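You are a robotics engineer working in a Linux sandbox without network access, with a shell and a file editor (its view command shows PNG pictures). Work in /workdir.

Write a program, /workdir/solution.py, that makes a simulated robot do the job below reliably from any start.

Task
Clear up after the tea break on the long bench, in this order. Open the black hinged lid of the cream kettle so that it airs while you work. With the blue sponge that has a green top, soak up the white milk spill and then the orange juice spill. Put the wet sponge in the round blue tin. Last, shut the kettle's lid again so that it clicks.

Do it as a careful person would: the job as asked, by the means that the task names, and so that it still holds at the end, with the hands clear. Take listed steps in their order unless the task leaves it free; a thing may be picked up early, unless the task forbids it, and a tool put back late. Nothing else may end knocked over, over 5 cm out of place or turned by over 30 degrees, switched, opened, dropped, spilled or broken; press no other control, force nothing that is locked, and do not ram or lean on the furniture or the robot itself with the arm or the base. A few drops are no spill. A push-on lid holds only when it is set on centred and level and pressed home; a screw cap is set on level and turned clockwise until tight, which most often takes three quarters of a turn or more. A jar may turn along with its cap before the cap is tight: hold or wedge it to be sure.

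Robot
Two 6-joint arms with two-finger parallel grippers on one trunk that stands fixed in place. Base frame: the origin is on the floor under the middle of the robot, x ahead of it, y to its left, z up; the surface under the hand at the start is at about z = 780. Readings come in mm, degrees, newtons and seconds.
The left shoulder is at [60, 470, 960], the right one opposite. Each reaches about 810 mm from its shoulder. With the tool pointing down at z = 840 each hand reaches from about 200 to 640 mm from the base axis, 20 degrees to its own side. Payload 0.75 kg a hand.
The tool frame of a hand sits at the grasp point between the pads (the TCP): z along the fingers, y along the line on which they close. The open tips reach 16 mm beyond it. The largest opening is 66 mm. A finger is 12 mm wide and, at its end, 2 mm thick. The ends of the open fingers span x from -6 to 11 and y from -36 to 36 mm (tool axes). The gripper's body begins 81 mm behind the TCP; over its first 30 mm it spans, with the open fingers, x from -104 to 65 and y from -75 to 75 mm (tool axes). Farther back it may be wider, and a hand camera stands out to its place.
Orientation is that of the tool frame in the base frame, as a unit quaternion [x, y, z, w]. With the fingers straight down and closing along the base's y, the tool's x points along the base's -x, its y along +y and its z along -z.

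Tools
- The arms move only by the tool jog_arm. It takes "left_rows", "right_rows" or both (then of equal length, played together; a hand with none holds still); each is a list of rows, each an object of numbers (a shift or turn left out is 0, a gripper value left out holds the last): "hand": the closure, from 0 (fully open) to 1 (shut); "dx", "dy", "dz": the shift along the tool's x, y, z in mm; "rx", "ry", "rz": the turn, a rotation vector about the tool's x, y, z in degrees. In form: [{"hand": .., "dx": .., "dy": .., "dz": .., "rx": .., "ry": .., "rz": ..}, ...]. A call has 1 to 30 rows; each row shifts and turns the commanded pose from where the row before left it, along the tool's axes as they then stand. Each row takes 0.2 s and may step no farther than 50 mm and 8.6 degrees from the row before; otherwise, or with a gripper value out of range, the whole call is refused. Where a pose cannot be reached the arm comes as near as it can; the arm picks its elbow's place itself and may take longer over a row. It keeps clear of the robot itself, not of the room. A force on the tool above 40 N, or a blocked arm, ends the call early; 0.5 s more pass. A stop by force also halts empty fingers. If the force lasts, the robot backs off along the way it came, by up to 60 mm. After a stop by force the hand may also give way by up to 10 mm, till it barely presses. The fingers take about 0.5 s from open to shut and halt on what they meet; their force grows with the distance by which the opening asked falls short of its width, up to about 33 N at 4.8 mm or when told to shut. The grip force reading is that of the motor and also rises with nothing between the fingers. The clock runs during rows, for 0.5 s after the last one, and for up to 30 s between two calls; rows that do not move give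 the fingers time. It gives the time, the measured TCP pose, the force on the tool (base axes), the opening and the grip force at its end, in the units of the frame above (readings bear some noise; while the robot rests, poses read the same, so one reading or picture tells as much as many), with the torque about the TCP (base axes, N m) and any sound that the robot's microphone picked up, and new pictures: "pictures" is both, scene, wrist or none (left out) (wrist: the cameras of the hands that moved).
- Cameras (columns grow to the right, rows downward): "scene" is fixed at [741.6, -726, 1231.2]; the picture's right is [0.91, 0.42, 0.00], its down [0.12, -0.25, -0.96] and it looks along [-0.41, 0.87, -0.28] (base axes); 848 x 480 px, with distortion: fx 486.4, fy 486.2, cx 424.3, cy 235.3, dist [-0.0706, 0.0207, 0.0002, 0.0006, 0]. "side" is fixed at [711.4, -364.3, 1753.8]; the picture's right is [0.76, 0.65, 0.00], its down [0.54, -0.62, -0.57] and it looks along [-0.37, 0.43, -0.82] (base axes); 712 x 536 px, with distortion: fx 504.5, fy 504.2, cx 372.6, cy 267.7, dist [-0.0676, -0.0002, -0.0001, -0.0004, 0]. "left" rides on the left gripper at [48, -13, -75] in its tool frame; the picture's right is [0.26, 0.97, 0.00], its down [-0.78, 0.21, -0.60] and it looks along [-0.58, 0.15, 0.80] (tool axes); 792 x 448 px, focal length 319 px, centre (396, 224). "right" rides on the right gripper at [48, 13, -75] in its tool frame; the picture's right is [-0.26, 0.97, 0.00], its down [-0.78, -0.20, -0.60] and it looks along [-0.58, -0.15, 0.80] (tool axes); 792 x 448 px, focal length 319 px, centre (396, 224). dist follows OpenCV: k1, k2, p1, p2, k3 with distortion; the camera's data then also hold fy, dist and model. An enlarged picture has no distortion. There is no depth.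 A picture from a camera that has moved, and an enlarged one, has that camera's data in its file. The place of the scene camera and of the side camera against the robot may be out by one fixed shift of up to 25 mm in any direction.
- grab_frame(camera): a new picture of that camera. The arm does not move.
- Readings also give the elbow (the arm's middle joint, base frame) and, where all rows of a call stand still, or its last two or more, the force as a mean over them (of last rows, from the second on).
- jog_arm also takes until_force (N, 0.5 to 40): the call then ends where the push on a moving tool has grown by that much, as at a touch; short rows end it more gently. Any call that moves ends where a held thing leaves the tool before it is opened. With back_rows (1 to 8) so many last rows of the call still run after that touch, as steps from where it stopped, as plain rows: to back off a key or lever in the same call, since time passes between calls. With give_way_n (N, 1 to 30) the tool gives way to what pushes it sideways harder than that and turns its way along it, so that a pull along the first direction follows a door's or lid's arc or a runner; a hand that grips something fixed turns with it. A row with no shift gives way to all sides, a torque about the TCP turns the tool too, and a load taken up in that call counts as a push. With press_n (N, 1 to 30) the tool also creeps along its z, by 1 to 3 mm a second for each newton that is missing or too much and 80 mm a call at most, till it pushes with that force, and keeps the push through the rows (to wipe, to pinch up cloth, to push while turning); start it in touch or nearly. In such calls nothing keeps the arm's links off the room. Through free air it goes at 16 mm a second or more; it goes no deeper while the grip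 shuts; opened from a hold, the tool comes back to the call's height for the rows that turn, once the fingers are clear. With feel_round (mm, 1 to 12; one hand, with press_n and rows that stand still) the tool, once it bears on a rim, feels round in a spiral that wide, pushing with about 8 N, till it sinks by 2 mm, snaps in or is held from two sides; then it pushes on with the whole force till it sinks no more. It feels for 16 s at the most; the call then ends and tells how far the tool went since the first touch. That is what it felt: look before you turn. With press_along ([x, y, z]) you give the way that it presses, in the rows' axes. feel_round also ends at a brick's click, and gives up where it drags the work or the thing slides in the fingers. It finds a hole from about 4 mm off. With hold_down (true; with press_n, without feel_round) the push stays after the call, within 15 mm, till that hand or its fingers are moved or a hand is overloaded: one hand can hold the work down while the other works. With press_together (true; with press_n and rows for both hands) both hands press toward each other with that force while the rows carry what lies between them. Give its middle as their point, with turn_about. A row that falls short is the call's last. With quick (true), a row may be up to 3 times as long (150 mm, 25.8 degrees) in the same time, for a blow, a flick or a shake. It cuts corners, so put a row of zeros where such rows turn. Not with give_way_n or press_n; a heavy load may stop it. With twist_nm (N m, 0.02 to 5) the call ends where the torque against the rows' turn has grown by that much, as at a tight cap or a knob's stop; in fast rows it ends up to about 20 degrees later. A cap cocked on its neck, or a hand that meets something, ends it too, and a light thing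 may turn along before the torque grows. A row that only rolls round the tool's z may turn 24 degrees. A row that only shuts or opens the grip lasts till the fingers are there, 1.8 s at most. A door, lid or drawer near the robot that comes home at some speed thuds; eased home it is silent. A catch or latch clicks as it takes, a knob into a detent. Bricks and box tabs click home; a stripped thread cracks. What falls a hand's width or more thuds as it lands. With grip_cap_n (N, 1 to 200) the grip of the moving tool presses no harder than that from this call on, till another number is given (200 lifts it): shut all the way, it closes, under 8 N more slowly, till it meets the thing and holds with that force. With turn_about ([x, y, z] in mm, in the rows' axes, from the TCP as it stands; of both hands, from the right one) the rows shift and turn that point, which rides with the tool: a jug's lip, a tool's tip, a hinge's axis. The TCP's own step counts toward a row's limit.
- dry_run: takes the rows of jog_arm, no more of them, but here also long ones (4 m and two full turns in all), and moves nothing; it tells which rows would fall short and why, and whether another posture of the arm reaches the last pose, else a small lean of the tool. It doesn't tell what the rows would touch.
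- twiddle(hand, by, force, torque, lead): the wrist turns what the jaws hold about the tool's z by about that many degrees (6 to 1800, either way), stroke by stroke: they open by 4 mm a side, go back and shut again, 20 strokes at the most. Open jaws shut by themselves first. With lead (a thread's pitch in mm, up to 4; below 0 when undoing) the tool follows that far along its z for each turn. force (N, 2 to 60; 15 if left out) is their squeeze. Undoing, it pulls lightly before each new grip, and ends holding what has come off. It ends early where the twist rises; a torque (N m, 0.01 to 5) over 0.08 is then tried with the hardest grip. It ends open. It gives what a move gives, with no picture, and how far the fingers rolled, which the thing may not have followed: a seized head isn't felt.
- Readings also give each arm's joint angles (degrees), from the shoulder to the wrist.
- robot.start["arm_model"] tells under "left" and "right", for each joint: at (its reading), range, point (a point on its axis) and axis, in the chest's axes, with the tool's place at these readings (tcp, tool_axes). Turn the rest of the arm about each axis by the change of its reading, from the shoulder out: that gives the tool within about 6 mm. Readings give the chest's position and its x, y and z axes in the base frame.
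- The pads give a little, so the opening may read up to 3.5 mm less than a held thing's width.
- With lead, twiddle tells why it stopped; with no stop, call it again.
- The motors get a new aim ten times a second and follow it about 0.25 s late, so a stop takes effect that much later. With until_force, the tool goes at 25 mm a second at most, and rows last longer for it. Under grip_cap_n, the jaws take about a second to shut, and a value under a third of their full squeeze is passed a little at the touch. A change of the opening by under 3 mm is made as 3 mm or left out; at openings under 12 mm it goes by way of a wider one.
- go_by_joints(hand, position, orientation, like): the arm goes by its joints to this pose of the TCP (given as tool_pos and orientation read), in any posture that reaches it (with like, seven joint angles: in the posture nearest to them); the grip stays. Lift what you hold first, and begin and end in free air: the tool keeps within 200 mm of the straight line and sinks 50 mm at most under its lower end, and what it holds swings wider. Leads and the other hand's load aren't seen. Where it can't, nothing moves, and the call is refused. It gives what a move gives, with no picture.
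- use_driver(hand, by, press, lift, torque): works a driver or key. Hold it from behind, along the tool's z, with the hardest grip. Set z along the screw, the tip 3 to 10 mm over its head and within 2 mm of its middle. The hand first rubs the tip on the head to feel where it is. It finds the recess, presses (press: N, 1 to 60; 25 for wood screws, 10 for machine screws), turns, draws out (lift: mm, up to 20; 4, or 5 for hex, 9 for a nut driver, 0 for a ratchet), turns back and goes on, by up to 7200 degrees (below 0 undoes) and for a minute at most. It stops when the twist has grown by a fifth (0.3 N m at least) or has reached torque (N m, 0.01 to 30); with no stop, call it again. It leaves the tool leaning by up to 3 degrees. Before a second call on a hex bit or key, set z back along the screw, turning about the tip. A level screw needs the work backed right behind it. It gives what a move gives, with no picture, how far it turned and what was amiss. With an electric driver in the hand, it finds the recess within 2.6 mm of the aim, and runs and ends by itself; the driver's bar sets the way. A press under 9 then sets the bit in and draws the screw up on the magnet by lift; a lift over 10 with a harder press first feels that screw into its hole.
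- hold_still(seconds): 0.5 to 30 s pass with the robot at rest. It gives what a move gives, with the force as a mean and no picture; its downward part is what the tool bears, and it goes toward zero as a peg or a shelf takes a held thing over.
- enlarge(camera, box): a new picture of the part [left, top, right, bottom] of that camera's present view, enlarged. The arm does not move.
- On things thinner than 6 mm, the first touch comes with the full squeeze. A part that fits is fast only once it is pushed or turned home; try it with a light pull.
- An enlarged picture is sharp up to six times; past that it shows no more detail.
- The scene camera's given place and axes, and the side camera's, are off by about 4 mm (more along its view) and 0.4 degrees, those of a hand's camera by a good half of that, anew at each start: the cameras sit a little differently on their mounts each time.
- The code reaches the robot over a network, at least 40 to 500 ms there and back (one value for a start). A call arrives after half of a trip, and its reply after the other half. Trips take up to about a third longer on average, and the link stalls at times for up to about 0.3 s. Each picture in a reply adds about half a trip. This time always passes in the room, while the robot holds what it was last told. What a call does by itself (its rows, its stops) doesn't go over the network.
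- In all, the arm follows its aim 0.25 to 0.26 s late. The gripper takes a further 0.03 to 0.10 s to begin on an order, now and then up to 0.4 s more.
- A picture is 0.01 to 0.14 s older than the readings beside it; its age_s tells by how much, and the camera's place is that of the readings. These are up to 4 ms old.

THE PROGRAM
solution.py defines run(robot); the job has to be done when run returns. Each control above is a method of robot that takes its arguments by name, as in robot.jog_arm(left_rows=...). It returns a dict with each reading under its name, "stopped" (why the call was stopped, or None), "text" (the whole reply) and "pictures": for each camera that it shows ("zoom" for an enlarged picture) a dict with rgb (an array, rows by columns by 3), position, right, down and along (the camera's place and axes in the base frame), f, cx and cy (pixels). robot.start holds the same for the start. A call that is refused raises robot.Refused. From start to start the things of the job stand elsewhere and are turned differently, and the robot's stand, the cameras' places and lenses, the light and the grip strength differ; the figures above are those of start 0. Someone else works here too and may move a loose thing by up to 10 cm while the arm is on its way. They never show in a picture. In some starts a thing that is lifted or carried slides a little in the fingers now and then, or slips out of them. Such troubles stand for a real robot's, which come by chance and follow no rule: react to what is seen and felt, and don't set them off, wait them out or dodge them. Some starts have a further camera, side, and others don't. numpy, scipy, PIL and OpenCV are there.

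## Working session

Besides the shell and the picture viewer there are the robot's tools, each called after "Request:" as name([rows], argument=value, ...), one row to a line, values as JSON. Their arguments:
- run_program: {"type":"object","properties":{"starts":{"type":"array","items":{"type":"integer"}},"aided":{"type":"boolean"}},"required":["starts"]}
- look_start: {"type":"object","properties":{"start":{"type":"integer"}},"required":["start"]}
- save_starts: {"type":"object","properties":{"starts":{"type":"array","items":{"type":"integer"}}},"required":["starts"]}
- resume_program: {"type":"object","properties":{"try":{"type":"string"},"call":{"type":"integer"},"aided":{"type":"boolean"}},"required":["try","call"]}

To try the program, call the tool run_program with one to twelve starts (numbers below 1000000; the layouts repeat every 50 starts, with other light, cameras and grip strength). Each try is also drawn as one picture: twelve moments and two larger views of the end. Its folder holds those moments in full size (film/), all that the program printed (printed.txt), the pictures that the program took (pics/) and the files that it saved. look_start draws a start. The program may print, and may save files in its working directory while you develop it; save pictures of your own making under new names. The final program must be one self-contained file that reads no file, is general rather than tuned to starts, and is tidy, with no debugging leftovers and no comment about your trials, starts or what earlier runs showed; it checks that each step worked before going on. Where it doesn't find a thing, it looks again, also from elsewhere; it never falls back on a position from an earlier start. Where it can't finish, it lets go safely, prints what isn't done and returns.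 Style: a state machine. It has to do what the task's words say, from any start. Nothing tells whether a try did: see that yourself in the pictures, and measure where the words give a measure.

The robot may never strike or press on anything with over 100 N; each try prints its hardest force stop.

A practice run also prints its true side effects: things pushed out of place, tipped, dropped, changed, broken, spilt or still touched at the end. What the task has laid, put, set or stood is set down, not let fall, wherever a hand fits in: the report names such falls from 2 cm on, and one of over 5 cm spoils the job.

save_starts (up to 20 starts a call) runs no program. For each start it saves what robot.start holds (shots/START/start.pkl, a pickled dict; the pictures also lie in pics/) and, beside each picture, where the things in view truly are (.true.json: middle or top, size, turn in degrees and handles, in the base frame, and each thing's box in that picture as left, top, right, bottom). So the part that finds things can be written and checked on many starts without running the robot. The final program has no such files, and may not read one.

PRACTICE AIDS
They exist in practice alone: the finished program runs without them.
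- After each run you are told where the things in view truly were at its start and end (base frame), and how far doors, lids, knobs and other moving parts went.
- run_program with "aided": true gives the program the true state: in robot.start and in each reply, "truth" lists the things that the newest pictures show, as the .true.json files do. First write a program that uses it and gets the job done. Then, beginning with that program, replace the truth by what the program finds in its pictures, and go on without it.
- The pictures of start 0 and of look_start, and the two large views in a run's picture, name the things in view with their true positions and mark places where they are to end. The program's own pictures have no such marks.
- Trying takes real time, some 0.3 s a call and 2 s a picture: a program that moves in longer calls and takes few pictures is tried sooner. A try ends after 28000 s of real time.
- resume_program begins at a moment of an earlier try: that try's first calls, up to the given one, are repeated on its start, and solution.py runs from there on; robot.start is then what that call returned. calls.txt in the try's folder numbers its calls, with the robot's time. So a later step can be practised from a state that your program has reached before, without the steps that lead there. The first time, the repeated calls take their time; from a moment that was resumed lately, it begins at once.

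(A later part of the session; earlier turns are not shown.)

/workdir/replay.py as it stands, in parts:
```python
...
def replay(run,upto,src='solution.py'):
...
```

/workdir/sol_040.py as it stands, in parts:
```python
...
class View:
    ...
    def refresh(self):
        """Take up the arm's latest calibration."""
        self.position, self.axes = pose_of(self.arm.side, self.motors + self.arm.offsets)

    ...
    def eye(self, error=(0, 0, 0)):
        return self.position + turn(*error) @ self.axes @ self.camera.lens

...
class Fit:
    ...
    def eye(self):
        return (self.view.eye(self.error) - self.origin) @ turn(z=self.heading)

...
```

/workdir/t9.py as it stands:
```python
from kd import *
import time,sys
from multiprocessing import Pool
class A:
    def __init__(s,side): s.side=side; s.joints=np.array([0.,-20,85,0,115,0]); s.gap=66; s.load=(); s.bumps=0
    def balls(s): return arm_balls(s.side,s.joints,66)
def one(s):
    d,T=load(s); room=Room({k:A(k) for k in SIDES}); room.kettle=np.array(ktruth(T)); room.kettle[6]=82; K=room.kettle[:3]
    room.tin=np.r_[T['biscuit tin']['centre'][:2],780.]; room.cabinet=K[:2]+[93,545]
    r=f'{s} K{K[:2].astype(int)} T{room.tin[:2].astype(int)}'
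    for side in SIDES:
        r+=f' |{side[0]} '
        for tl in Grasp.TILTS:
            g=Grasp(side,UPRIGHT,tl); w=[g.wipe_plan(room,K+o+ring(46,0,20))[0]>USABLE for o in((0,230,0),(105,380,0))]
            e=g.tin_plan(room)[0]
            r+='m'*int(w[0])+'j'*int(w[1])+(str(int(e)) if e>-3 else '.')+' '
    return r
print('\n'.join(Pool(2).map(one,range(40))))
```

```bash
cd /workdir; sed -n 330,630p src/m_job.py
```

```text
        view = self.unscreened(view)
        for group in shapes[:1], shapes[1:]:
            fits = [fit for shape in group for fit in shape.search(view) if fit.match > 0.52 and fit.count > 50]
            if fits:
                self.sponge = max(fits, key=lambda fit: fit.match)
                if self.sponge.shape is UPRIGHT:
                    self.sighted("sponge", self.sponge)
                self.room.sponge = self.sponge.origin
                return self.sponge
        return None

    def take_stock(self, view):
        """Note all that this view shows."""
        if np.linalg.norm(view.eye() - self.room.kettle[:3]) < 600:
            self.kettle_in(view, [LID_OPEN], anywhere=False)
        self.tin_in(view)
        self.sponge_in(view)
        self.bench_views.append(self.unscreened(view))
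        sightings = []
        for seen, name in product(self.bench_views, ("milk", "juice")):
            seen.refresh()
            for points, whole in spills_in(seen, name):
                sight = seen.eye() - points.mean(0)
                if whole:
                    sightings.append((sight @ sight / sight[2], name, points))
                elif seen is self.bench_views[-1]:
                    self.glimpses.append((name, points.mean(0)))
        # Of several sightings, the nearest and steepest one counts.
        self.spills.update((name, points) for _, name, points in sorted(sightings, key=lambda entry: -entry[0]))

    def see_cabinet(self, points, extras):
        """Look at these points from the bench's front, and note the cabinet's corner if that shows it."""
        view = self.look_at(self.arms["left"], points, extras=extras, ignore=("cabinet",), farthest=260)
        self.take_stock(view)
        corner = cabinet_corner(self.unscreened(view))
        self.note("corner", None if corner is None else (corner - self.room.kettle[:3]).round())
        if corner is not None:
            self.corner, self.room.cabinet = (view, view.pixels(corner)), corner

    def unseen(self, spot, radius):
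        return not any(view.shows(view.pixels(spot + ring(radius, 0, 12))).all() for view in self.bench_views)

    def survey(self):
        def missing():
            found = {**self.spills, "tin": self.room.tin, "sponge": self.sponge}
            return [name for name in ("milk", "juice", "tin", "sponge") if found.get(name) is None]

        for y in (270, 130, 410, 0):
            if self.corner is None:
                self.see_cabinet([470, y, BENCH] + ring(140, 0, 10), self.room.kettle[:3] + rings([(75, 0), (60, 200)], 4))
        spots = [spot + RANDOM.uniform(-25, 25, 3) * [1, 1, 0] for spot in SEARCH_SPOTS
                 if np.linalg.norm(spot - self.room.kettle[:3]) > 150]
        while missing() and spots:
            self.glimpses = [glimpse for glimpse in self.glimpses if glimpse[0] in missing()]
            spot = self.glimpses.pop(0)[1] if self.glimpses else spots.pop(0)
            if self.unseen(spot, 85):
                extras = np.array([other for other in spots if self.unseen(other, 60)] + [spot])
                self.take_stock(self.look_at(self.nearer_arm(spot), spot + ring(90, 0, 10), extras=extras))
            if len(self.bench_views) > 18:
                break
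        if missing():
            self.bench_views.clear()
            raise Trouble("not found: " + ", ".join(missing()))
        if self.corner is not None:
            self.see_cabinet(self.room.cabinet + ring(70, 0, 10), self.sponge.origin + ring(70, 0, 8))
        for arm in self.arms.values():
            if not self.calibration.has_seen(arm, "tin"):
                self.attempt(self.see_tin, arm)
        self.room.front = min(points[:, 0].mean() for points in self.spills.values()) - 60
        self.surveyed = True
        return self.choose_step

    def see_tin(self, arm):
        views = self.views_round(self.room.tin, [(Tin.RADIUS, 0), (Tin.RADIUS, Tin.HEIGHT)], 5, ("tin",), arm)
        if not any(map(self.tin_in, views)):
            raise Trouble("the tin is nowhere in sight")

    def find_sponge(self):
        for view in self.views_round(self.room.sponge, [(100, 0), (100, Tin.HEIGHT)], 9, ("tin",)):
            tin = self.todo[0] == "tin" and view.shows(view.pixels(self.room.tin + Tin.HEIGHT * UP)) and self.tin_in(view)
            if tin and Tin.holds_sponge(tin):
                self.room.sponge = None
                return self.done("tin")
            if self.sponge_in(view, ANY_WAY_UP):
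                return self.choose_step
        raise Trouble("the sponge is nowhere in sight")

    # ------------------------------------------------------------ the work with the sponge

    def chore_ease(self, grasp, chore):
        return (grasp.tin_plan(self.room) if chore == "tin" else grasp.wipe_plan(self.room, self.spills[chore]))[0]

    def ranked_grasps(self, shape):
        """Grasps with their worth: the chores that each can do in a row, and how easily."""
        ranked = []
        for side, tilt in product(SIDES, Grasp.TILTS):
            grasp, worth, least = Grasp(side, shape, tilt), -np.inf, MARGIN
            for count, chore in enumerate(self.todo[:-1]):
                least = min(least, self.chore_ease(grasp, chore))
                if least < USABLE:
                    worth = max(worth, least)
                    break
                worth = max(worth, 40 + 16 * count + least)
            ranked.append((worth - abs(tilt) / 12, grasp))
        return sorted(ranked, key=lambda entry: -entry[0])

    def holding(self):
        """Whether a hand has the sponge; if it has lost it, that is noted."""
        if self.grasp is not None:
            arm = self.arms[self.grasp.side]
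            arm.grip(0, 2)
            if arm.gap < 10:
                self.forget_grasp(arm)
        return self.grasp is not None

    def forget_grasp(self, arm):
        self.room.sponge = np.r_[(arm.position + arm.axes @ self.grasp.middle)[:2], BENCH]
        self.grasp, arm.load = None, ()

    def release(self, arm, shape, rise=None):
        """Let go and come up, straight or by so much of the joints' `rise` per millimetre. A sponge that hangs on
        a fingertip keeps its place in the picture meanwhile; shutting and opening the fingers strips it off."""
        position, axes = pose_of(arm.side, arm.intended)

        def outline_from(up):
            if rise is None:
                arm.follow([joints_for(arm.side, position + up * UP, axes)], 10)
            else:
                arm.hoist(position[2] + up, rise)
            return shape.mask(arm.look())

        for _ in range(5):
            arm.grip(OPENING, 2)
            self.note("opened", self.truth("sponge"))
            outline = outline_from(10)
            for up in (28, 48):
                before, outline = outline, outline_from(up)
                self.note("risen", (before & outline).sum() / ((before | outline).sum() + 1.0), outline.sum(), self.truth("sponge"))
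                if (before & outline).sum() > 0.9 * (before | outline).sum() + 500:
                    break
            else:
                return
            outline_from(13)
            arm.grip(0, grip_cap_n=200)
        raise Trouble("the sponge clings to the fingers")

    def plan_pick(self):
        """The best grasp, with the heading to take the sponge at, the finger that goes down first, and the ease of that."""
        options = []
        for (worth, grasp), flip, finger in product(self.ranked_grasps(self.sponge.shape), (0, 180), (-1, 1)):
            heading = self.sponge.heading + flip
            ease = grasp.pick_ease(self.room, self.sponge.origin[None], np.array([heading]), finger)[0]
            pushed_inward = finger * np.sin(np.radians(heading))
            options.append((worth + ease - 20 * max(USABLE - ease, 0) + 3 * pushed_inward, grasp, heading, finger, ease))
        return max(options, key=lambda option: option[0])[1:]

    def pick_sponge(self):
        grasp, heading, finger, ease = self.plan_pick()
        self.note("pick", grasp.side, grasp.tilt, heading, finger, ease)
        place, self.sponge = self.sponge.origin, None
        if ease < 0:
            raise Trouble("neither hand gets at the sponge")
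        arm, poses, spin = self.arms[grasp.side], grasp.approach(finger), turn(z=heading)
        self.make_way(arm, joints_for(arm.side, *grasp.tool(place, heading)))
        self.travel_to(arm, place + spin @ poses[0][0], spin @ poses[0][1])
        arm.grip(OPENING)
        fit = self.sponge_in(arm.look(), ANY_WAY_UP)
        if fit is None:
            raise Trouble("the sponge is not where it was")
        fit.state[3] = heading + wrapped(fit.heading - heading, 180)
        self.note("sponge", fit.state[:6], fit.match, fit.count, self.truth("sponge"))
        if (fit.shape is not grasp.shape or np.linalg.norm(fit.origin - place) > 25 or abs(fit.heading - heading) > 15
                or grasp.pick_ease(self.room, fit.origin[None], fit.state[3:4], finger)[0] < min(ease, USABLE) - 5):
            return self.choose_step
        self.sponge, self.engaged = None, arm
        for _ in range(3):
            arm.settle(*fit.reading(*poses[1]), 1.5)
            fit = best_fit(arm.look(), grasp.shape, scattered(fit.state, 20))
            self.note("sponge", fit.state[:6], fit.match, fit.count, self.truth("sponge"))
            miss = np.linalg.norm(fit.reading(*poses[1])[0] - arm.position)
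            if fit.match < 0.5 or miss > 25:
                raise Trouble("the sponge is not where it was")
            if miss < 4:
                break
        self.calibration.moved("sponge")
        arm.through([fit.reading(*pose) for pose in poses[2:]], 7, touching=True)
        self.note("down", arm.position - fit.reading(*poses[-1])[0])
        if arm.position[2] > fit.reading(*poses[-1])[0][2] + 3:
            arm.settle(*fit.reading(*poses[-1]), 3.0, 7)
            self.note("down", arm.position - fit.reading(*poses[-1])[0])
        arm.grip(0, 2, grip_cap_n=6)
        self.note("gripped", arm.gap, (self.truth("sponge") - arm.position) @ arm.axes - grasp.middle if REC[0].T else "")
        arm.back_off(0, 30)
        arm.grip(0, 4)
        self.note("lifted", arm.gap)
        if not grasp.holds(arm.gap):
            arm.back_off(0, Grasp.FALL - 30)
            self.release(arm, grasp.shape)
            self.engaged = None
            raise Trouble("the sponge does not sit right in the fingers")
        self.grasp, arm.load, self.room.sponge, self.engaged = grasp, grasp.load, None, None
        return self.choose_step

    def hand_over(self):
        """Put the sponge down on bare bench where it can be taken up in the best way for the next chore."""
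        grasp, arm = self.grasp, self.arms[self.grasp.side]
        spills = np.array([points.mean(0) for points in self.spills.values()])
        x, y, headings = (a.ravel() for a in np.meshgrid(np.arange(-30, 121, 30), np.arange(-30, 301, 30), np.arange(0, 360, 20)))
        places = spills.min(0) + np.c_[x, y, 0 * x]
        eases = np.minimum(*(grasp.hold_ease(self.room, places + up * UP, headings) for up in (10, 70)))
        for chore in set(self.todo) & set(self.spills):
            eases[np.linalg.norm(places - self.spills[chore].mean(0), axis=1) < 135] = 0
        usable = eases > USABLE
        if not usable.any():
            raise Trouble("there is no place to set the sponge down")
        places, headings, eases = places[usable], headings[usable], eases[usable]
        worths = [worth + np.where(ease < USABLE, -100, ease)
                  for worth, taker in self.ranked_grasps(grasp.shape)[:4] for flip in (0, 180)
                  for ease in [np.minimum(*(taker.pick_ease(self.room, places, headings + flip, f) for f in (-1, 1)))]]
        best = (eases + np.max(worths, 0) - np.linalg.norm(places - arm.position, axis=1) / 100).argmax()
        position, axes = grasp.tool(places[best] + Grasp.FALL * UP, headings[best])
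        self.note("over", places[best], headings[best])
        self.travel_to(arm, position + 20 * UP, axes)
        self.engaged = arm
        arm.settle(position, axes, 2.0, 8)
        self.note("low", self.truth("sponge"))
        self.forget_grasp(arm)
        self.release(arm, grasp.shape)
        self.engaged = None
        return self.choose_step

    def wipe(self):
        name, grasp, arm = self.todo[0], self.grasp, self.arms[self.grasp.side]
        _, places, heading = grasp.wipe_plan(self.room, self.spills[name])
        positions, axes = grasp.tool(places, heading)
        self.note("wipe", name, self.spills[name].mean(0), heading, _)
        self.make_way(arm, joints_for(arm.side, positions, axes))
        self.travel_to(arm, positions[0] + 25 * UP, axes)
        self.engaged = arm
        self.visits[name] += 1
        squash = 10 if self.visits[name] == 1 else 15
        arm.through([(position - squash * UP, axes) for position in (*positions, *positions[-2::-1])], 8, touching=True)
        self.note("wiped", arm.gap, arm.position[2] - positions[0][2], self.truth("sponge"))
        arm.through([(positions[0] + 35 * UP, axes)])
        self.engaged = None
        self.draw_aside(arm, self.spills[name].mean(0), heading)
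        view = self.unscreened(self.look_at(self.room.other(arm.side), self.spills[name].mean(0) + ring(75, 0, 12)))
        left = liquid_left(view, name, self.spills[name])
        missed = [points for points, whole in spills_in(view, name) if whole]
        self.note("residue", len(left), len(missed), arm.gap, self.held())
        if len(left) <= 5 and not missed:
            return self.done(name)
        self.spills[name] = np.vstack([left, missed[0] if missed else self.spills[name]])
        return self.choose_step

    def draw_aside(self, arm, place, heading):
        """Take the sponge off this place, so that the other hand can look at it."""
        places = np.tile(place + rings([(150, 35), (200, 35), (160, 90)], 18), (3, 1))
        joints = joints_for(arm.side, *self.grasp.tool(places, heading + np.repeat([0, -25, 25], len(places) // 3)))
        ease = self.room.ease(arm.side, joints, arm.gap, arm.load)
        merit = (ease - 50 * np.maximum(USABLE - ease, 0) - self.room.carrying_cost(places) / 20
                 - np.linalg.norm(places - SHOULDERS[arm.side], axis=1) / 10 - np.linalg.norm(joints - arm.joints, axis=1) / 5)
        self.travel(arm, joints[merit.argmax()])

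    def put_away(self):
        grasp, arm, planned = self.grasp, self.arms[self.grasp.side], self.room.tin
        ease, joints, rise = grasp.tin_plan(self.room)
        self.note("tin", self.room.tin, self.truth("biscuit tin"), ease, joints)
        if ease < 0:
            raise Trouble("neither hand gets into the tin")
        above = Tin.HEIGHT + 26
        self.travel(arm, joints + above * rise)
        self.see_tin(self.room.other(arm.side))
        ease, joints, rise = grasp.tin_plan(self.room, afresh=False)
        if ease < 0 or np.linalg.norm(self.room.tin - planned) > 15:
            return self.choose_step
        position, axes = pose_of(arm.side, joints + above * rise)
        arm.settle(position, axes, 3.0)
        self.engaged = arm
        for up in (25, 8, 0):
            arm.follow([joints + up * rise], 10)
        self.note("low", ease, self.room.tin, "miss", arm.position - pose_of(arm.side, joints)[0], "aim", arm.position + arm.axes @ self.grasp.middle - self.room.tin, self.truth("sponge") - self.truth("biscuit tin") + 42 * UP if REC[0].T else "")
        if (arm.position + arm.axes @ grasp.middle)[2] - grasp.shape.size[2] / 2 > BENCH + Tin.FLOOR + Grasp.LONGEST_FALL:
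            arm.hoist(position[2], rise, 14)
            self.engaged = None
            raise Trouble("the hand does not get down into the tin")
        self.forget_grasp(arm)
        self.release(arm, grasp.shape, rise)
        arm.hoist(position[2], rise, 14)
        self.note("drawn off", self.truth("sponge"), self.truth("biscuit tin"))
        self.engaged = None
        return self.find_sponge


def run(robot):
    Job(robot).run()
```

```bash
cd /workdir; cat src/b_kin.py; cat t59.py; cat runs/040_start157/printed.txt | tail -30
```

```text
# ---------------------------------------------------------------- the arms' geometry

SIDES = ("left", "right")
SHOULDERS = {"left": np.array([60.0, 470.0, 960.0]), "right": np.array([60.0, -470.0, 960.0])}
UPPER_ARM, FOREARM, HAND = np.array([60.0, 0.0, 300.0]), 300.0, 199.7
# The joint ranges in use: they keep the elbow and the wrist bent.
JOINTS_LOW = np.array([-150.0, -90.0, 27.0, -165.0, 15.0, -168.0])
JOINTS_HIGH = np.array([150.0, 65.0, 168.0, 165.0, 120.0, 168.0])
# Lifting from the shoulder, with the elbow going along: where the two work against each other, friction reads as a push.
HOIST = np.array([0.0, -1.0, -0.1, 0.0, 0.0, 0.0])
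OPENING = 66.0
FINGERTIP = np.array([3.8, 0.0, 16.0])

# Balls (x, y, z, radius) that fill each link, in that link's frame.
UPPER_ARM_BALLS = np.array([(0, 0, z, 28) for z in (150, 200, 250, 290)], float)
FOREARM_BALLS = np.array([(0, side * y, z, 23) for side in (-1, 1) for y, z in ((26, -15), (26, 20), (22, 55), (17, 90))]
                         + [(0, 0, 125, 32), (0, 0, 155, 28), (0, 0, 185, 26), (0, 0, 220, 35), (0, 0, 260, 39),
                            (0, 0, 300, 42)], float)
HAND_BALLS = np.array([(0, 0, -168, 36), (0, 0, -135, 36), (-82, 0, -118, 32), (-50, 0, -130, 24), (48, 0, -75, 27)]
                      + [(x, y, -91, 23) for x in (-11, 11) for y in (-52, -26, 0, 26, 52)], float)
FINGER_BALLS = np.array([(3.8, 2, 11, 6), (3.8, 5, -3, 9), (2, 8, -19, 14), (-1, 11, -35, 18), (9, 15, -52, 22),
                         (-10, 15, -52, 22)], float)


def hinge(axis, angles):
    """Rotation matrices about a coordinate axis, for an array of angles."""
    c, s = np.cos(np.radians(angles)), np.sin(np.radians(angles))
    i, j = (axis + 1) % 3, (axis + 2) % 3
    matrix = np.zeros(np.shape(angles) + (3, 3))
    matrix[..., axis, axis], matrix[..., i, i], matrix[..., j, j] = 1, c, c
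    matrix[..., i, j], matrix[..., j, i] = -s, s
    return matrix


def placed(points, position, axes):
    """Points of a frame, in the base frame; position and axes may be stacks."""
    return position[..., None, :] + points @ np.swapaxes(axes, -1, -2)


def links(side, joints):
    """Position and axes of the upper arm, the forearm and the tool."""
    q = np.moveaxis(joints, -1, 0)
    upper = hinge(2, q[0]) @ hinge(1, q[1])
    fore = upper @ hinge(1, q[2])
    tool = fore @ hinge(2, q[3]) @ hinge(1, q[4]) @ hinge(2, q[5])
    elbow = SHOULDERS[side] + upper @ UPPER_ARM
    return (SHOULDERS[side], upper), (elbow, fore), (elbow + FOREARM * fore[..., 2] + HAND * tool[..., 2], tool)


def pose_of(side, joints):
    return links(side, joints)[2]


def joints_for(side, position, axes):
    """Joint angles of tool poses; for a pose that is too far, the elbow comes out straight."""
    wrist = position - HAND * axes[..., 2] - SHOULDERS[side]
    upper, span = np.linalg.norm(UPPER_ARM), np.linalg.norm(wrist, axis=-1)
    crank = np.arctan2(UPPER_ARM[0], UPPER_ARM[2])
    at_shoulder = np.arccos(np.clip((upper ** 2 + span ** 2 - FOREARM ** 2) / (2 * upper * span), -1, 1))
    at_elbow = np.arccos(np.clip((upper ** 2 + FOREARM ** 2 - span ** 2) / (2 * upper * FOREARM), -1, 1))
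    yaw, lift, bend = np.degrees([np.arctan2(wrist[..., 1], wrist[..., 0]),
                                  np.arccos(wrist[..., 2] / span) - at_shoulder - crank, np.pi - at_elbow + crank])
    m = np.swapaxes(hinge(2, yaw) @ hinge(1, lift + bend), -1, -2) @ axes
    twist, pitch, roll = np.degrees([np.arctan2(m[..., 1, 2], m[..., 0, 2]), np.arccos(np.clip(m[..., 2, 2], -1, 1)),
                                     np.arctan2(m[..., 2, 1], -m[..., 2, 0])])
    return np.stack(np.broadcast_arrays(yaw, lift, bend, twist, pitch, roll), -1)


def joint_room(joints):
    """Degrees left to the nearest end of a range; below zero the pose is out of reach."""
    return np.minimum(joints - JOINTS_LOW, JOINTS_HIGH - joints).min(-1)


def arm_balls(side, joints, gap, load=()):
    """Centres and radii of the balls of an arm and of what it carries."""
    finger = FINGER_BALLS + [0, gap / 2, 0, 0]
    parts = UPPER_ARM_BALLS, FOREARM_BALLS, np.vstack([HAND_BALLS, finger, finger * [1, -1, 1, 1], *load])
    centres = [placed(part[:, :3], *frame) for part, frame in zip(parts, links(side, joints))]
    return np.concatenate(centres, -2), np.concatenate([part[:, 3] for part in parts])
exec(open('t9.py').read().split('def one')[0])
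s=int(sys.argv[1])
d,T=load(s); room=Room({k:A(k) for k in SIDES}); room.kettle=np.array(ktruth(T)); room.kettle[6]=82; K=room.kettle[:3]
room.tin=np.r_[T['biscuit tin']['centre'][:2],780.]; room.cabinet=K[:2]+[93,545]
S=np.r_[T['sponge']['centre'][:2],780.]; h=float(sys.argv[2]); print(S)
for side in ('left',):
  for tl in (0,15,30,40,-20,-35):
    for flip in (0,180):
        for finger in (-1,1):
            g=Grasp(side,UPRIGHT,tl); spin=turn(z=h+flip); Q=np.array([joints_for(side,S+spin@p,spin@R) for p,R in g.approach(finger)])
            print(tl,flip,finger,'room',joint_room(Q).round(),np.minimum(Q-JOINTS_LOW,JOINTS_HIGH-Q).argmin(1),'clear',room.clearance(side,Q,ignore=('arm','bench','sponge')).round(),Q[2].round())
pick_sponge: neither hand gets at the sponge
pick_sponge: neither hand gets at the sponge
pick_sponge: neither hand gets at the sponge
pick_sponge: neither hand gets at the sponge
pick_sponge: neither hand gets at the sponge
pick_sponge: neither hand gets at the sponge
pick_sponge: neither hand gets at the sponge
pick_sponge: neither hand gets at the sponge
pick_sponge: neither hand gets at the sponge
pick_sponge: neither hand gets at the sponge
pick_sponge: neither hand gets at the sponge
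pick_sponge: neither hand gets at the sponge
pick_sponge: neither hand gets at the sponge
pick_sponge: neither hand gets at the sponge
pick_sponge: neither hand gets at the sponge
pick_sponge: neither hand gets at the sponge
pick_sponge: neither hand gets at the sponge
Not done: soak up the milk; soak up the juice; put the sponge in the tin; shut the kettle's lid
```

```bash
cd /workdir; cat t34.py; cat replay.py; cat dev/rec.py dev/d2.py; cat src/c_view.py; ls runs/040_start157/ runs/040_start157/pics | head -80
```

```text
import pickle,sys,numpy as np,cv2
ims=[]
for a in sys.argv[1:]:
    run,ids=a.split(':'); log=pickle.load(open(f'runs/{run}/log.pkl','rb'))
    for i in map(int,ids.split(',')):
        while 'pictures' not in log[i][1]: i-=1
        im=(255*(list(log[i][2]['pictures'].values())[0]['rgb'][...,::-1]/255)**.6).astype(np.uint8).copy()
        cv2.putText(im,f'{run[4:]} {i}',(8,24),0,.8,(0,0,255),2); ims.append(cv2.resize(im,(528,299)))
while len(ims)%3: ims.append(ims[0]*0)
cv2.imwrite('v/a.png',np.vstack([np.hstack(ims[k:k+3]) for k in range(0,len(ims),3)]))
"exact replay of a recorded run with the same program up to a call; returns the namespace and the job"
import pickle, os, tempfile, sys
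class End(BaseException): pass
def replay(run,upto,src='solution.py'):
    log=pickle.load(open(f'/workdir/runs/{run}/log.pkl','rb'))
    class R:
        Refused=type('Refused',(Exception,),{})
        start=log[0][2]; i=0
        def jog_arm(s,**k):
            if s.i>=upto or s.i+1>=len(log): raise End
            s.i+=1
            assert set(k)==set(log[s.i][1]),(s.i,list(k),list(log[s.i][1]))
            return log[s.i][2]
    ns={}; exec(compile(open('/workdir/'+src).read(),src,'exec'),ns); os.chdir(tempfile.mkdtemp())
    r=ns['REC'][0]=ns['Rec'](R()); r.job=ns['Job'](r)
    try: r.job.run()
    except End: pass
    os.chdir('/workdir'); return ns,r.job,log


# ================================================================ development only
import pickle, time, traceback
np.set_printoptions(precision=1, suppress=True, linewidth=200)
class Rec:
    def __init__(s, robot):
        s.r=robot; s.start=robot.start; s.Refused=robot.Refused; s.log=[('start',{},robot.start)]; s.T={}; s.clock=0; s.take(robot.start)
    def take(s,o):
        tr=o.get('truth')
        if isinstance(tr,dict): tr=tr.get('things',tr)
        s.T.update({t['name']:t for t in tr or []}); s.clock=o.get('clock',s.clock)
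    def __getattr__(s,name):
        def f(**k):
            o=getattr(s.r,name)(**k); s.log.append((name,k,o)); s.take(o); return o
        return f
    def save(s): pickle.dump(s.log,open('log.pkl','wb'))
REC=[None]; FITS=[]
def short(*a): return ' '.join(f'{x:.2f}' if isinstance(x,float) else str(x) for x in a).replace('. ',' ').replace('.]',']').replace('  ',' ').replace('[ ','[')
def _note(self,*a):
    r=REC[0]; T=r.T; ex=''
    if 'kettle lid' in T and 'kettle' in T:
        if 'k0' not in r.__dict__: r.k0=np.array(T['kettle']['centre'])
        ex=short('| lid',T['kettle lid']['now'],np.array(T['kettle']['centre'])-r.k0,round(T['kettle']['yaw']+90))
    if ex==r.__dict__.get('ex'): ex=''
    else: r.ex=ex
    open('notes.txt','a').write(f'[{len(r.log)-1}] {r.clock:.0f}s '+short(*a)+' '+ex+'\n')
Job.note=_note
_ki=Job.kettle_in
def _kettle_in(self,view,angles,**k):
    f=_ki(self,view,angles,**k); FITS.append((len(REC[0].log)-1,None if f is None else (f.state.copy(),f.match,f.count)))
    open('fits.txt','a').write(short(len(REC[0].log)-1,*(['none'] if f is None else [f.state,f.match,f.count,'tip',f.fingertip()]))+'\n')
    return f
Job.kettle_in=_kettle_in

Job.truth=lambda self,n: np.array(REC[0].T[n]['centre']) if n in REC[0].T else ''
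_ts=Job.take_stock
def _take_stock(self,view):
    _ts(self,view); K=self.room.kettle[:2]; f=lambda p: None if p is None else (p[:2]-K).round().astype(int)
    self.note('stock',view.arm.side[0],{k:f(v.mean(0)) for k,v in self.spills.items()},'T',f(self.room.tin),'S',f(self.room.sponge),'C',f(self.room.cabinet))
Job.take_stock=_take_stock
_sh=short
def short(*a): return _sh(*a).replace('array(','').replace('])',']').replace("'",'').replace('  ',' ')
def _held(self):
    if 'sponge' not in REC[0].T: return ''
    a=self.arms[self.grasp.side]; return (self.truth('sponge')-a.position)@a.axes-self.grasp.middle
Job.held=_held
def run(robot):
    r=REC[0]=Rec(robot); r.job=Job(r)
    try: r.job.run()
    finally: r.save()


# ---------------------------------------------------------------- hand cameras

PICTURE = (448, 792)
FOCAL = 319.4
CENTRE = np.array([395.5, 223.5])
LENS = np.array([47.75, 12.7, -75.3])
LENS_AXES = np.array([[-0.256, 0.9666, 0.0], [-0.7756, -0.2054, -0.5969], [-0.577, -0.1528, 0.8023]])
# Sharp edges of the open fingers, as the right camera sees them (tool frame).
FINGER_EDGES = np.array([
    [[8.54, -33.35, 16], [11.27, -41.48, 2]], [[8.13, -32.49, 16], [-0.76, -32.69, 16]],
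    [[-2.13, -33.18, 16], [-8.41, -34.39, -6]], [[9.10, 34.57, 16], [13.39, 42.23, -4]],
    [[8.77, 33.52, 16], [-0.50, 33.32, 16]], [[-1.87, 33.57, 16], [-5.45, 34.15, -10]]])
# Convex parts of one finger; y counts from its pad.
FINGER_PARTS = [np.array([[x, y, z] for xs, ys, z in part for x in xs for y in ys]) for part in (
    [((-1.4, 9.1), (0, 1.5), 16), ((-13, 22), (0, 28), -46), ((-13, 22), (0, 33), -58)],
    [((15, 22), (3, 28), -41), ((15, 28), (3, 30), -46), ((15, 31), (3, 32), -52), ((15, 28), (0, 36), -66)])]


class Camera:
    """A hand camera, in its tool's frame."""

    def __init__(self, side):
        self.mirror = np.array([1.0, 1.0 if side == "right" else -1.0, 1.0])
        self.axes = LENS_AXES * self.mirror * np.array([[self.mirror[1]], [1], [1]])
        self.lens = LENS * self.mirror
        self.evidence = [0.0] * len(FINGER_EDGES)
        self.pictures = 0

    def pixels(self, points, lens=None):
        q = (points - (self.lens if lens is None else lens)) @ self.axes.T
        return CENTRE + FOCAL * q[..., :2] / np.maximum(q[..., 2:], 1.0)

    def rays(self, uv):
        uv = np.asarray(uv, float)
        return np.concatenate([(uv - CENTRE) / FOCAL, np.ones(uv.shape[:-1] + (1,))], -1) @ self.axes

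    def calibrate(self, rgb):
        """Find where the lens sits on its mount from the edges of the open fingers."""
        tone = np.log(rgb.astype(np.float32) + 12)
        gx, gy = (gaussian_filter(tone, (1, 1, 0), order=o) for o in ((0, 1, 0), (1, 0, 0)))
        edges = FINGER_EDGES * self.mirror
        for i, (a, b) in enumerate(edges):
            along = unit(self.pixels(b) - self.pixels(a))
            self.evidence[i] = self.evidence[i] + np.sqrt(np.linalg.norm(gy * along[0] - gx * along[1], axis=-1))
        lens = LENS * self.mirror
        for span, step, order in ((8, 0.8, 1), (1, 0.125, 3)):
            steps = np.arange(-span, span + 0.01, step)
            tries = lens + np.stack(np.meshgrid(steps, steps, steps), -1).reshape(-1, 3)
            score = 0
            for evidence, (a, b) in zip(self.evidence, edges):
                uv = self.pixels(np.linspace(a, b, 14), tries[:, None])
                score = score + map_coordinates(evidence, [uv[..., 1], uv[..., 0]], order=order).mean(1)
            lens = tries[np.argmax(score)]
        self.lens = lens
        self.pictures += 1

    def fingers(self, shape, gap):
        mask = np.zeros(shape[:2], np.uint8)
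        for part in FINGER_PARTS:
            for side in (1, -1):
                uv = self.pixels((part + [0, gap / 2, 0]) * [1, side, 1])
                cv2.fillConvexPoly(mask, cv2.convexHull(np.int32(np.round(uv))), 1)
        return cv2.dilate(mask, np.ones((11, 11), np.uint8)) > 0


class View:
    """One picture with the hand's pose for it. A fit may find the hand tilted further, by `error` about its TCP."""

    def __init__(self, arm, rgb):
        self.arm, self.camera, self.motors = arm, arm.camera, arm.motors
        self.position, self.axes = arm.position, arm.axes
        self.rgb = gaussian_filter(rgb.astype(np.float32), (0.8, 0.8, 0))
        self.tone = np.log(self.rgb + 12)
        self.hidden = self.camera.fingers(rgb.shape, arm.gap)
        self.hidden[:3] = self.hidden[-3:] = self.hidden[:, :3] = self.hidden[:, -3:] = True
        red, green, blue = np.moveaxis(self.rgb, -1, 0)
        self.grey = self.rgb.mean(2)
        self.gloom = np.percentile(self.grey[~self.hidden], 35)
        self.bright = self.grey > 2.0 * self.gloom
        self.green = (green > 1.25 * red) & (green > 1.15 * blue) & (2 * green - red - blue > 24)
        self.blue = (blue > 1.9 * red + 8) & (blue > 1.3 * green)
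        self.foam = self.blue | self.bright & (blue > 1.42 * red) & (blue > 1.15 * green)
        self.orange = (red > 1.2 * green) & (red > 1.5 * blue + 10) & (green < 2.7 * blue)

    def refresh(self):
        """Take up the arm's latest calibration."""
        self.position, self.axes = pose_of(self.arm.side, self.motors + self.arm.offsets)

    def behind(self, centres, radii):
        """This view less what these balls hide."""
        self.refresh()
        view, mask = copy(self), self.hidden.astype(np.uint8)
        depths = (centres - self.eye()) @ self.axes @ self.camera.axes[2]
        for uv, depth, radius in zip(self.pixels(centres), depths, radii):
            stretch = np.hypot(1, np.linalg.norm(uv - CENTRE) / FOCAL)
            if depth > radius and stretch < 2.5:
                cv2.circle(mask, np.int32(uv), int(FOCAL * stretch * radius / depth) + 2, 1, -1)
        view.hidden = mask > 0
        return view

    def eye(self, error=(0, 0, 0)):
        return self.position + turn(*error) @ self.axes @ self.camera.lens

    def pixels(self, points, error=(0, 0, 0)):
        return self.camera.pixels((points - self.position) @ (turn(*error) @ self.axes))

    def on_level(self, uv, z):
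        """Where the rays of these pixels meet the height z."""
        rays, eye = self.camera.rays(uv) @ self.axes.T, self.eye()
        return eye + rays * (z - eye[2]) / np.minimum(rays[..., 2:], -0.05)

    def at(self, image, uv):
        """Nearest pixels of an image; what lies outside the picture reads as its border."""
        height, width = self.hidden.shape
        return image[np.clip(uv[..., 1] + 0.5, 0, height - 1).astype(int),
                     np.clip(uv[..., 0] + 0.5, 0, width - 1).astype(int)]

    def shows(self, uv):
        return ~self.at(self.hidden, uv)

    def likeness(self, places, patches, error=(0, 0, 0)):
        """How well each place meets the patches: (points, mask), with the points' x axis toward the camera."""
        facing = hinge(2, bearing((self.eye(error) - places).T))
        score = 1.0
        for points, mask in patches:
            uv = self.pixels(placed(points, places, facing), error)
            shown = self.shows(uv)
            score = score * (self.at(mask, uv) & shown).sum(1) / (shown.sum(1) + 3)
        return score
runs/040_start157/:
calls.txt
film
film.png
fits.txt
log.pkl
notes.txt
pics
printed.txt
solution.py

runs/040_start157/pics:
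000_left.json
000_left.png
000_right.json
000_right.png
000_scene.json
000_scene.png
000_side.json
000_side.png
005_right.json
005_right.png
008_right.json
008_right.png
011_right.json
011_right.png
019_right.json
019_right.png
024_right.json
024_right.png
028_right.json
028_right.png
035_right.json
035_right.png
040_right.json
040_right.png
043_left.json
043_left.png
047_right.json
047_right.png
050_left.json
050_left.png
053_right.json
053_right.png
054_left.json
054_left.png
056_left.json
056_left.png
058_left.json
058_left.png
060_left.json
060_left.png
062_left.json
062_left.png
064_left.json
064_left.png
066_left.json
066_left.png
068_left.json
068_left.png
069_left.json
069_left.png
071_left.json
071_left.png
072_left.json
072_left.png
074_left.json
074_left.png
075_left.json
075_left.png
077_left.json
077_left.png
078_left.json
078_left.png
080_left.json
080_left.png
```

```bash
cd /workdir; python - <<'E'
import cv2,numpy as np
a=cv2.imread('runs/040_start157/pics/000_side.png'); b=cv2.imread('runs/040_start157/pics/000_scene.png'); c=cv2.imread('runs/040_start157/pics/000_left.png')
g=lambda im:(255*(im/255)**.7).astype(np.uint8)
W=1600
im=np.zeros((536+448,W,3),np.uint8); im[:536,:712]=g(a); im[:480,712:712+848]=g(b); im[536:,:792]=g(c); im[536:,800:1592]=g(cv2.imread('runs/040_start157/pics/054_left.png'))
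cv2.imwrite('v/a.png',im)
E
```

```text
(no output)
```

View /workdir/v/a.png

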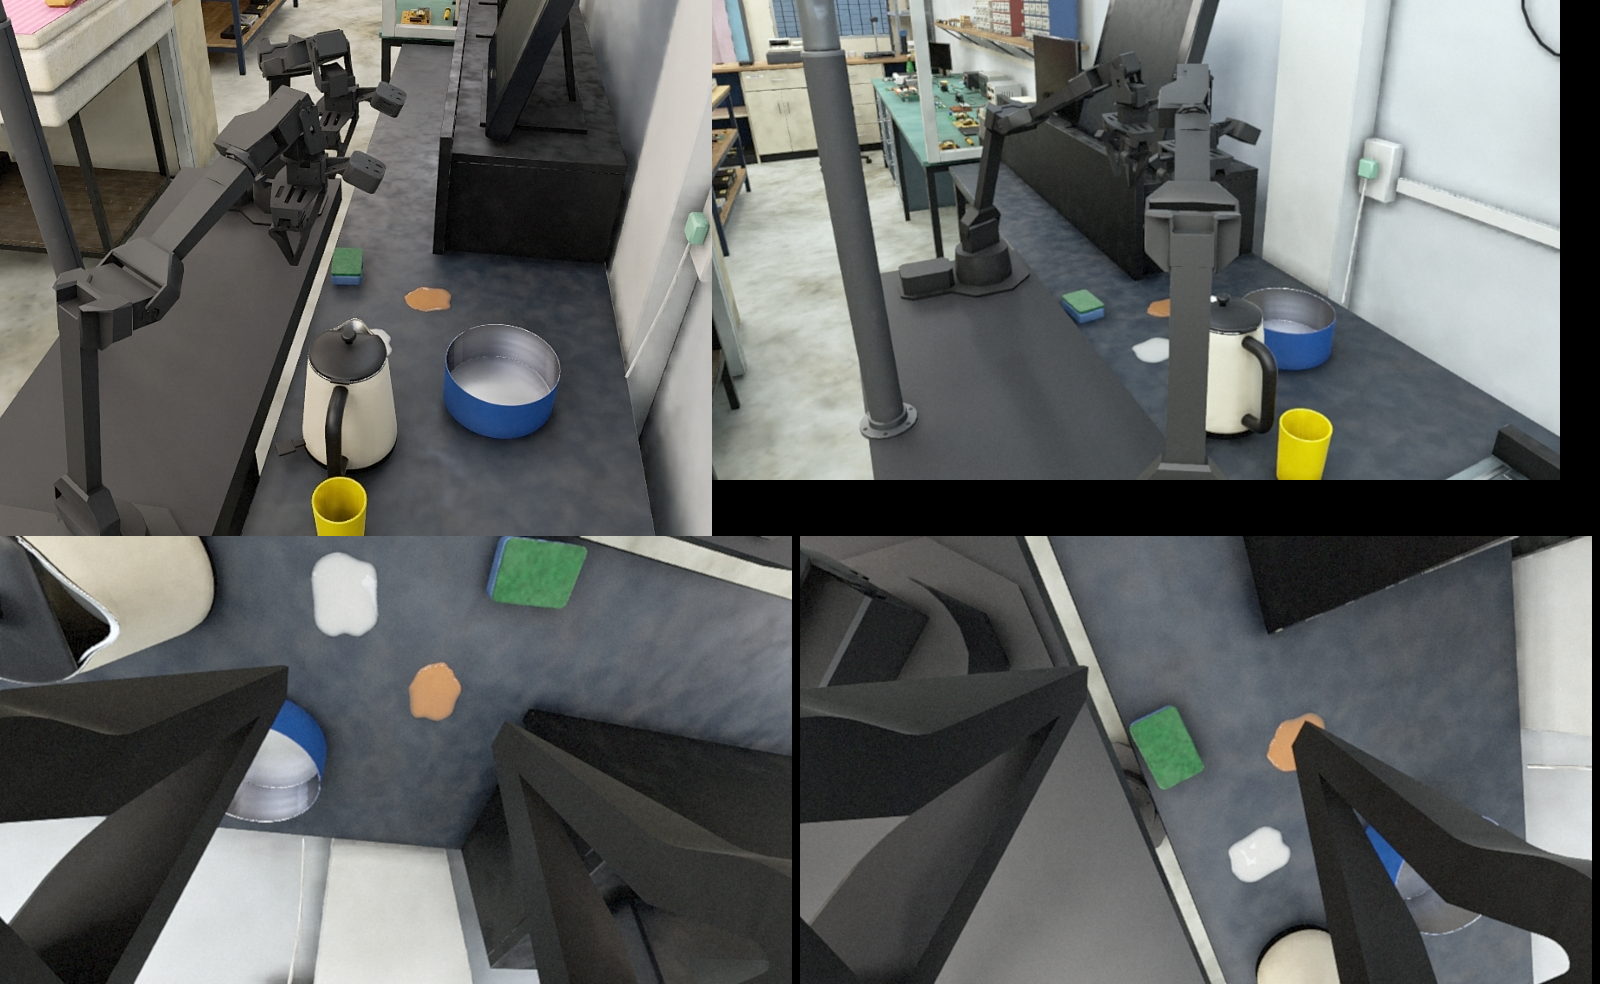

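```bash
cd /workdir; cat > t60.py <<'E'
from replay import replay
import numpy as np,cv2
ns,job,log=replay('040_start157',62,'sol_040.py')
globals().update(ns)
ims=[]
def draw(rgb,px):
    im=(255*(rgb[...,::-1]/255)**.55).astype(np.uint8).copy()
    for (x,z),c in (((190,832),(0,0,255)),((180,832),(0,255,255)),((205,780),(0,255,0)),((180,780),(255,0,255))):
        P=np.array([(x,y,z) for y in range(-500,600,25)],float)
        for u in px(P):
            if np.abs(u).max()<2000: cv2.circle(im,np.int32(u),1,c,-1)
    return im
for v in job.bench_views:
    v.refresh(); print(v.eye())
    ims.append(draw(v.rgb,v.pixels))
while len(ims)%2: ims.append(ims[0]*0)
cv2.imwrite('v/a.png',np.vstack([np.hstack(ims[k:k+2]) for k in range(0,len(ims),2)]))
E
python t60.py
```

```text
pick_sponge: neither hand gets at the sponge
pick_sponge: neither hand gets at the sponge
pick_sponge: neither hand gets at the sponge
pick_sponge: neither hand gets at the sponge
pick_sponge: neither hand gets at the sponge
pick_sponge: neither hand gets at the sponge
pick_sponge: neither hand gets at the sponge
pick_sponge: neither hand gets at the sponge
pick_sponge: neither hand gets at the sponge
pick_sponge: neither hand gets at the sponge
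pick_sponge: neither hand gets at the sponge
pick_sponge: neither hand gets at the sponge
pick_sponge: neither hand gets at the sponge
pick_sponge: neither hand gets at the sponge
pick_sponge: neither hand gets at the sponge
pick_sponge: neither hand gets at the sponge
pick_sponge: neither hand gets at the sponge
Not done: soak up the milk; soak up the juice; put the sponge in the tin; shut the kettle's lid
[ 242.3  291.8 1245.3]
[ 260.9 -145.3 1293.4]
[ 238.5  380.  1203.8]
```

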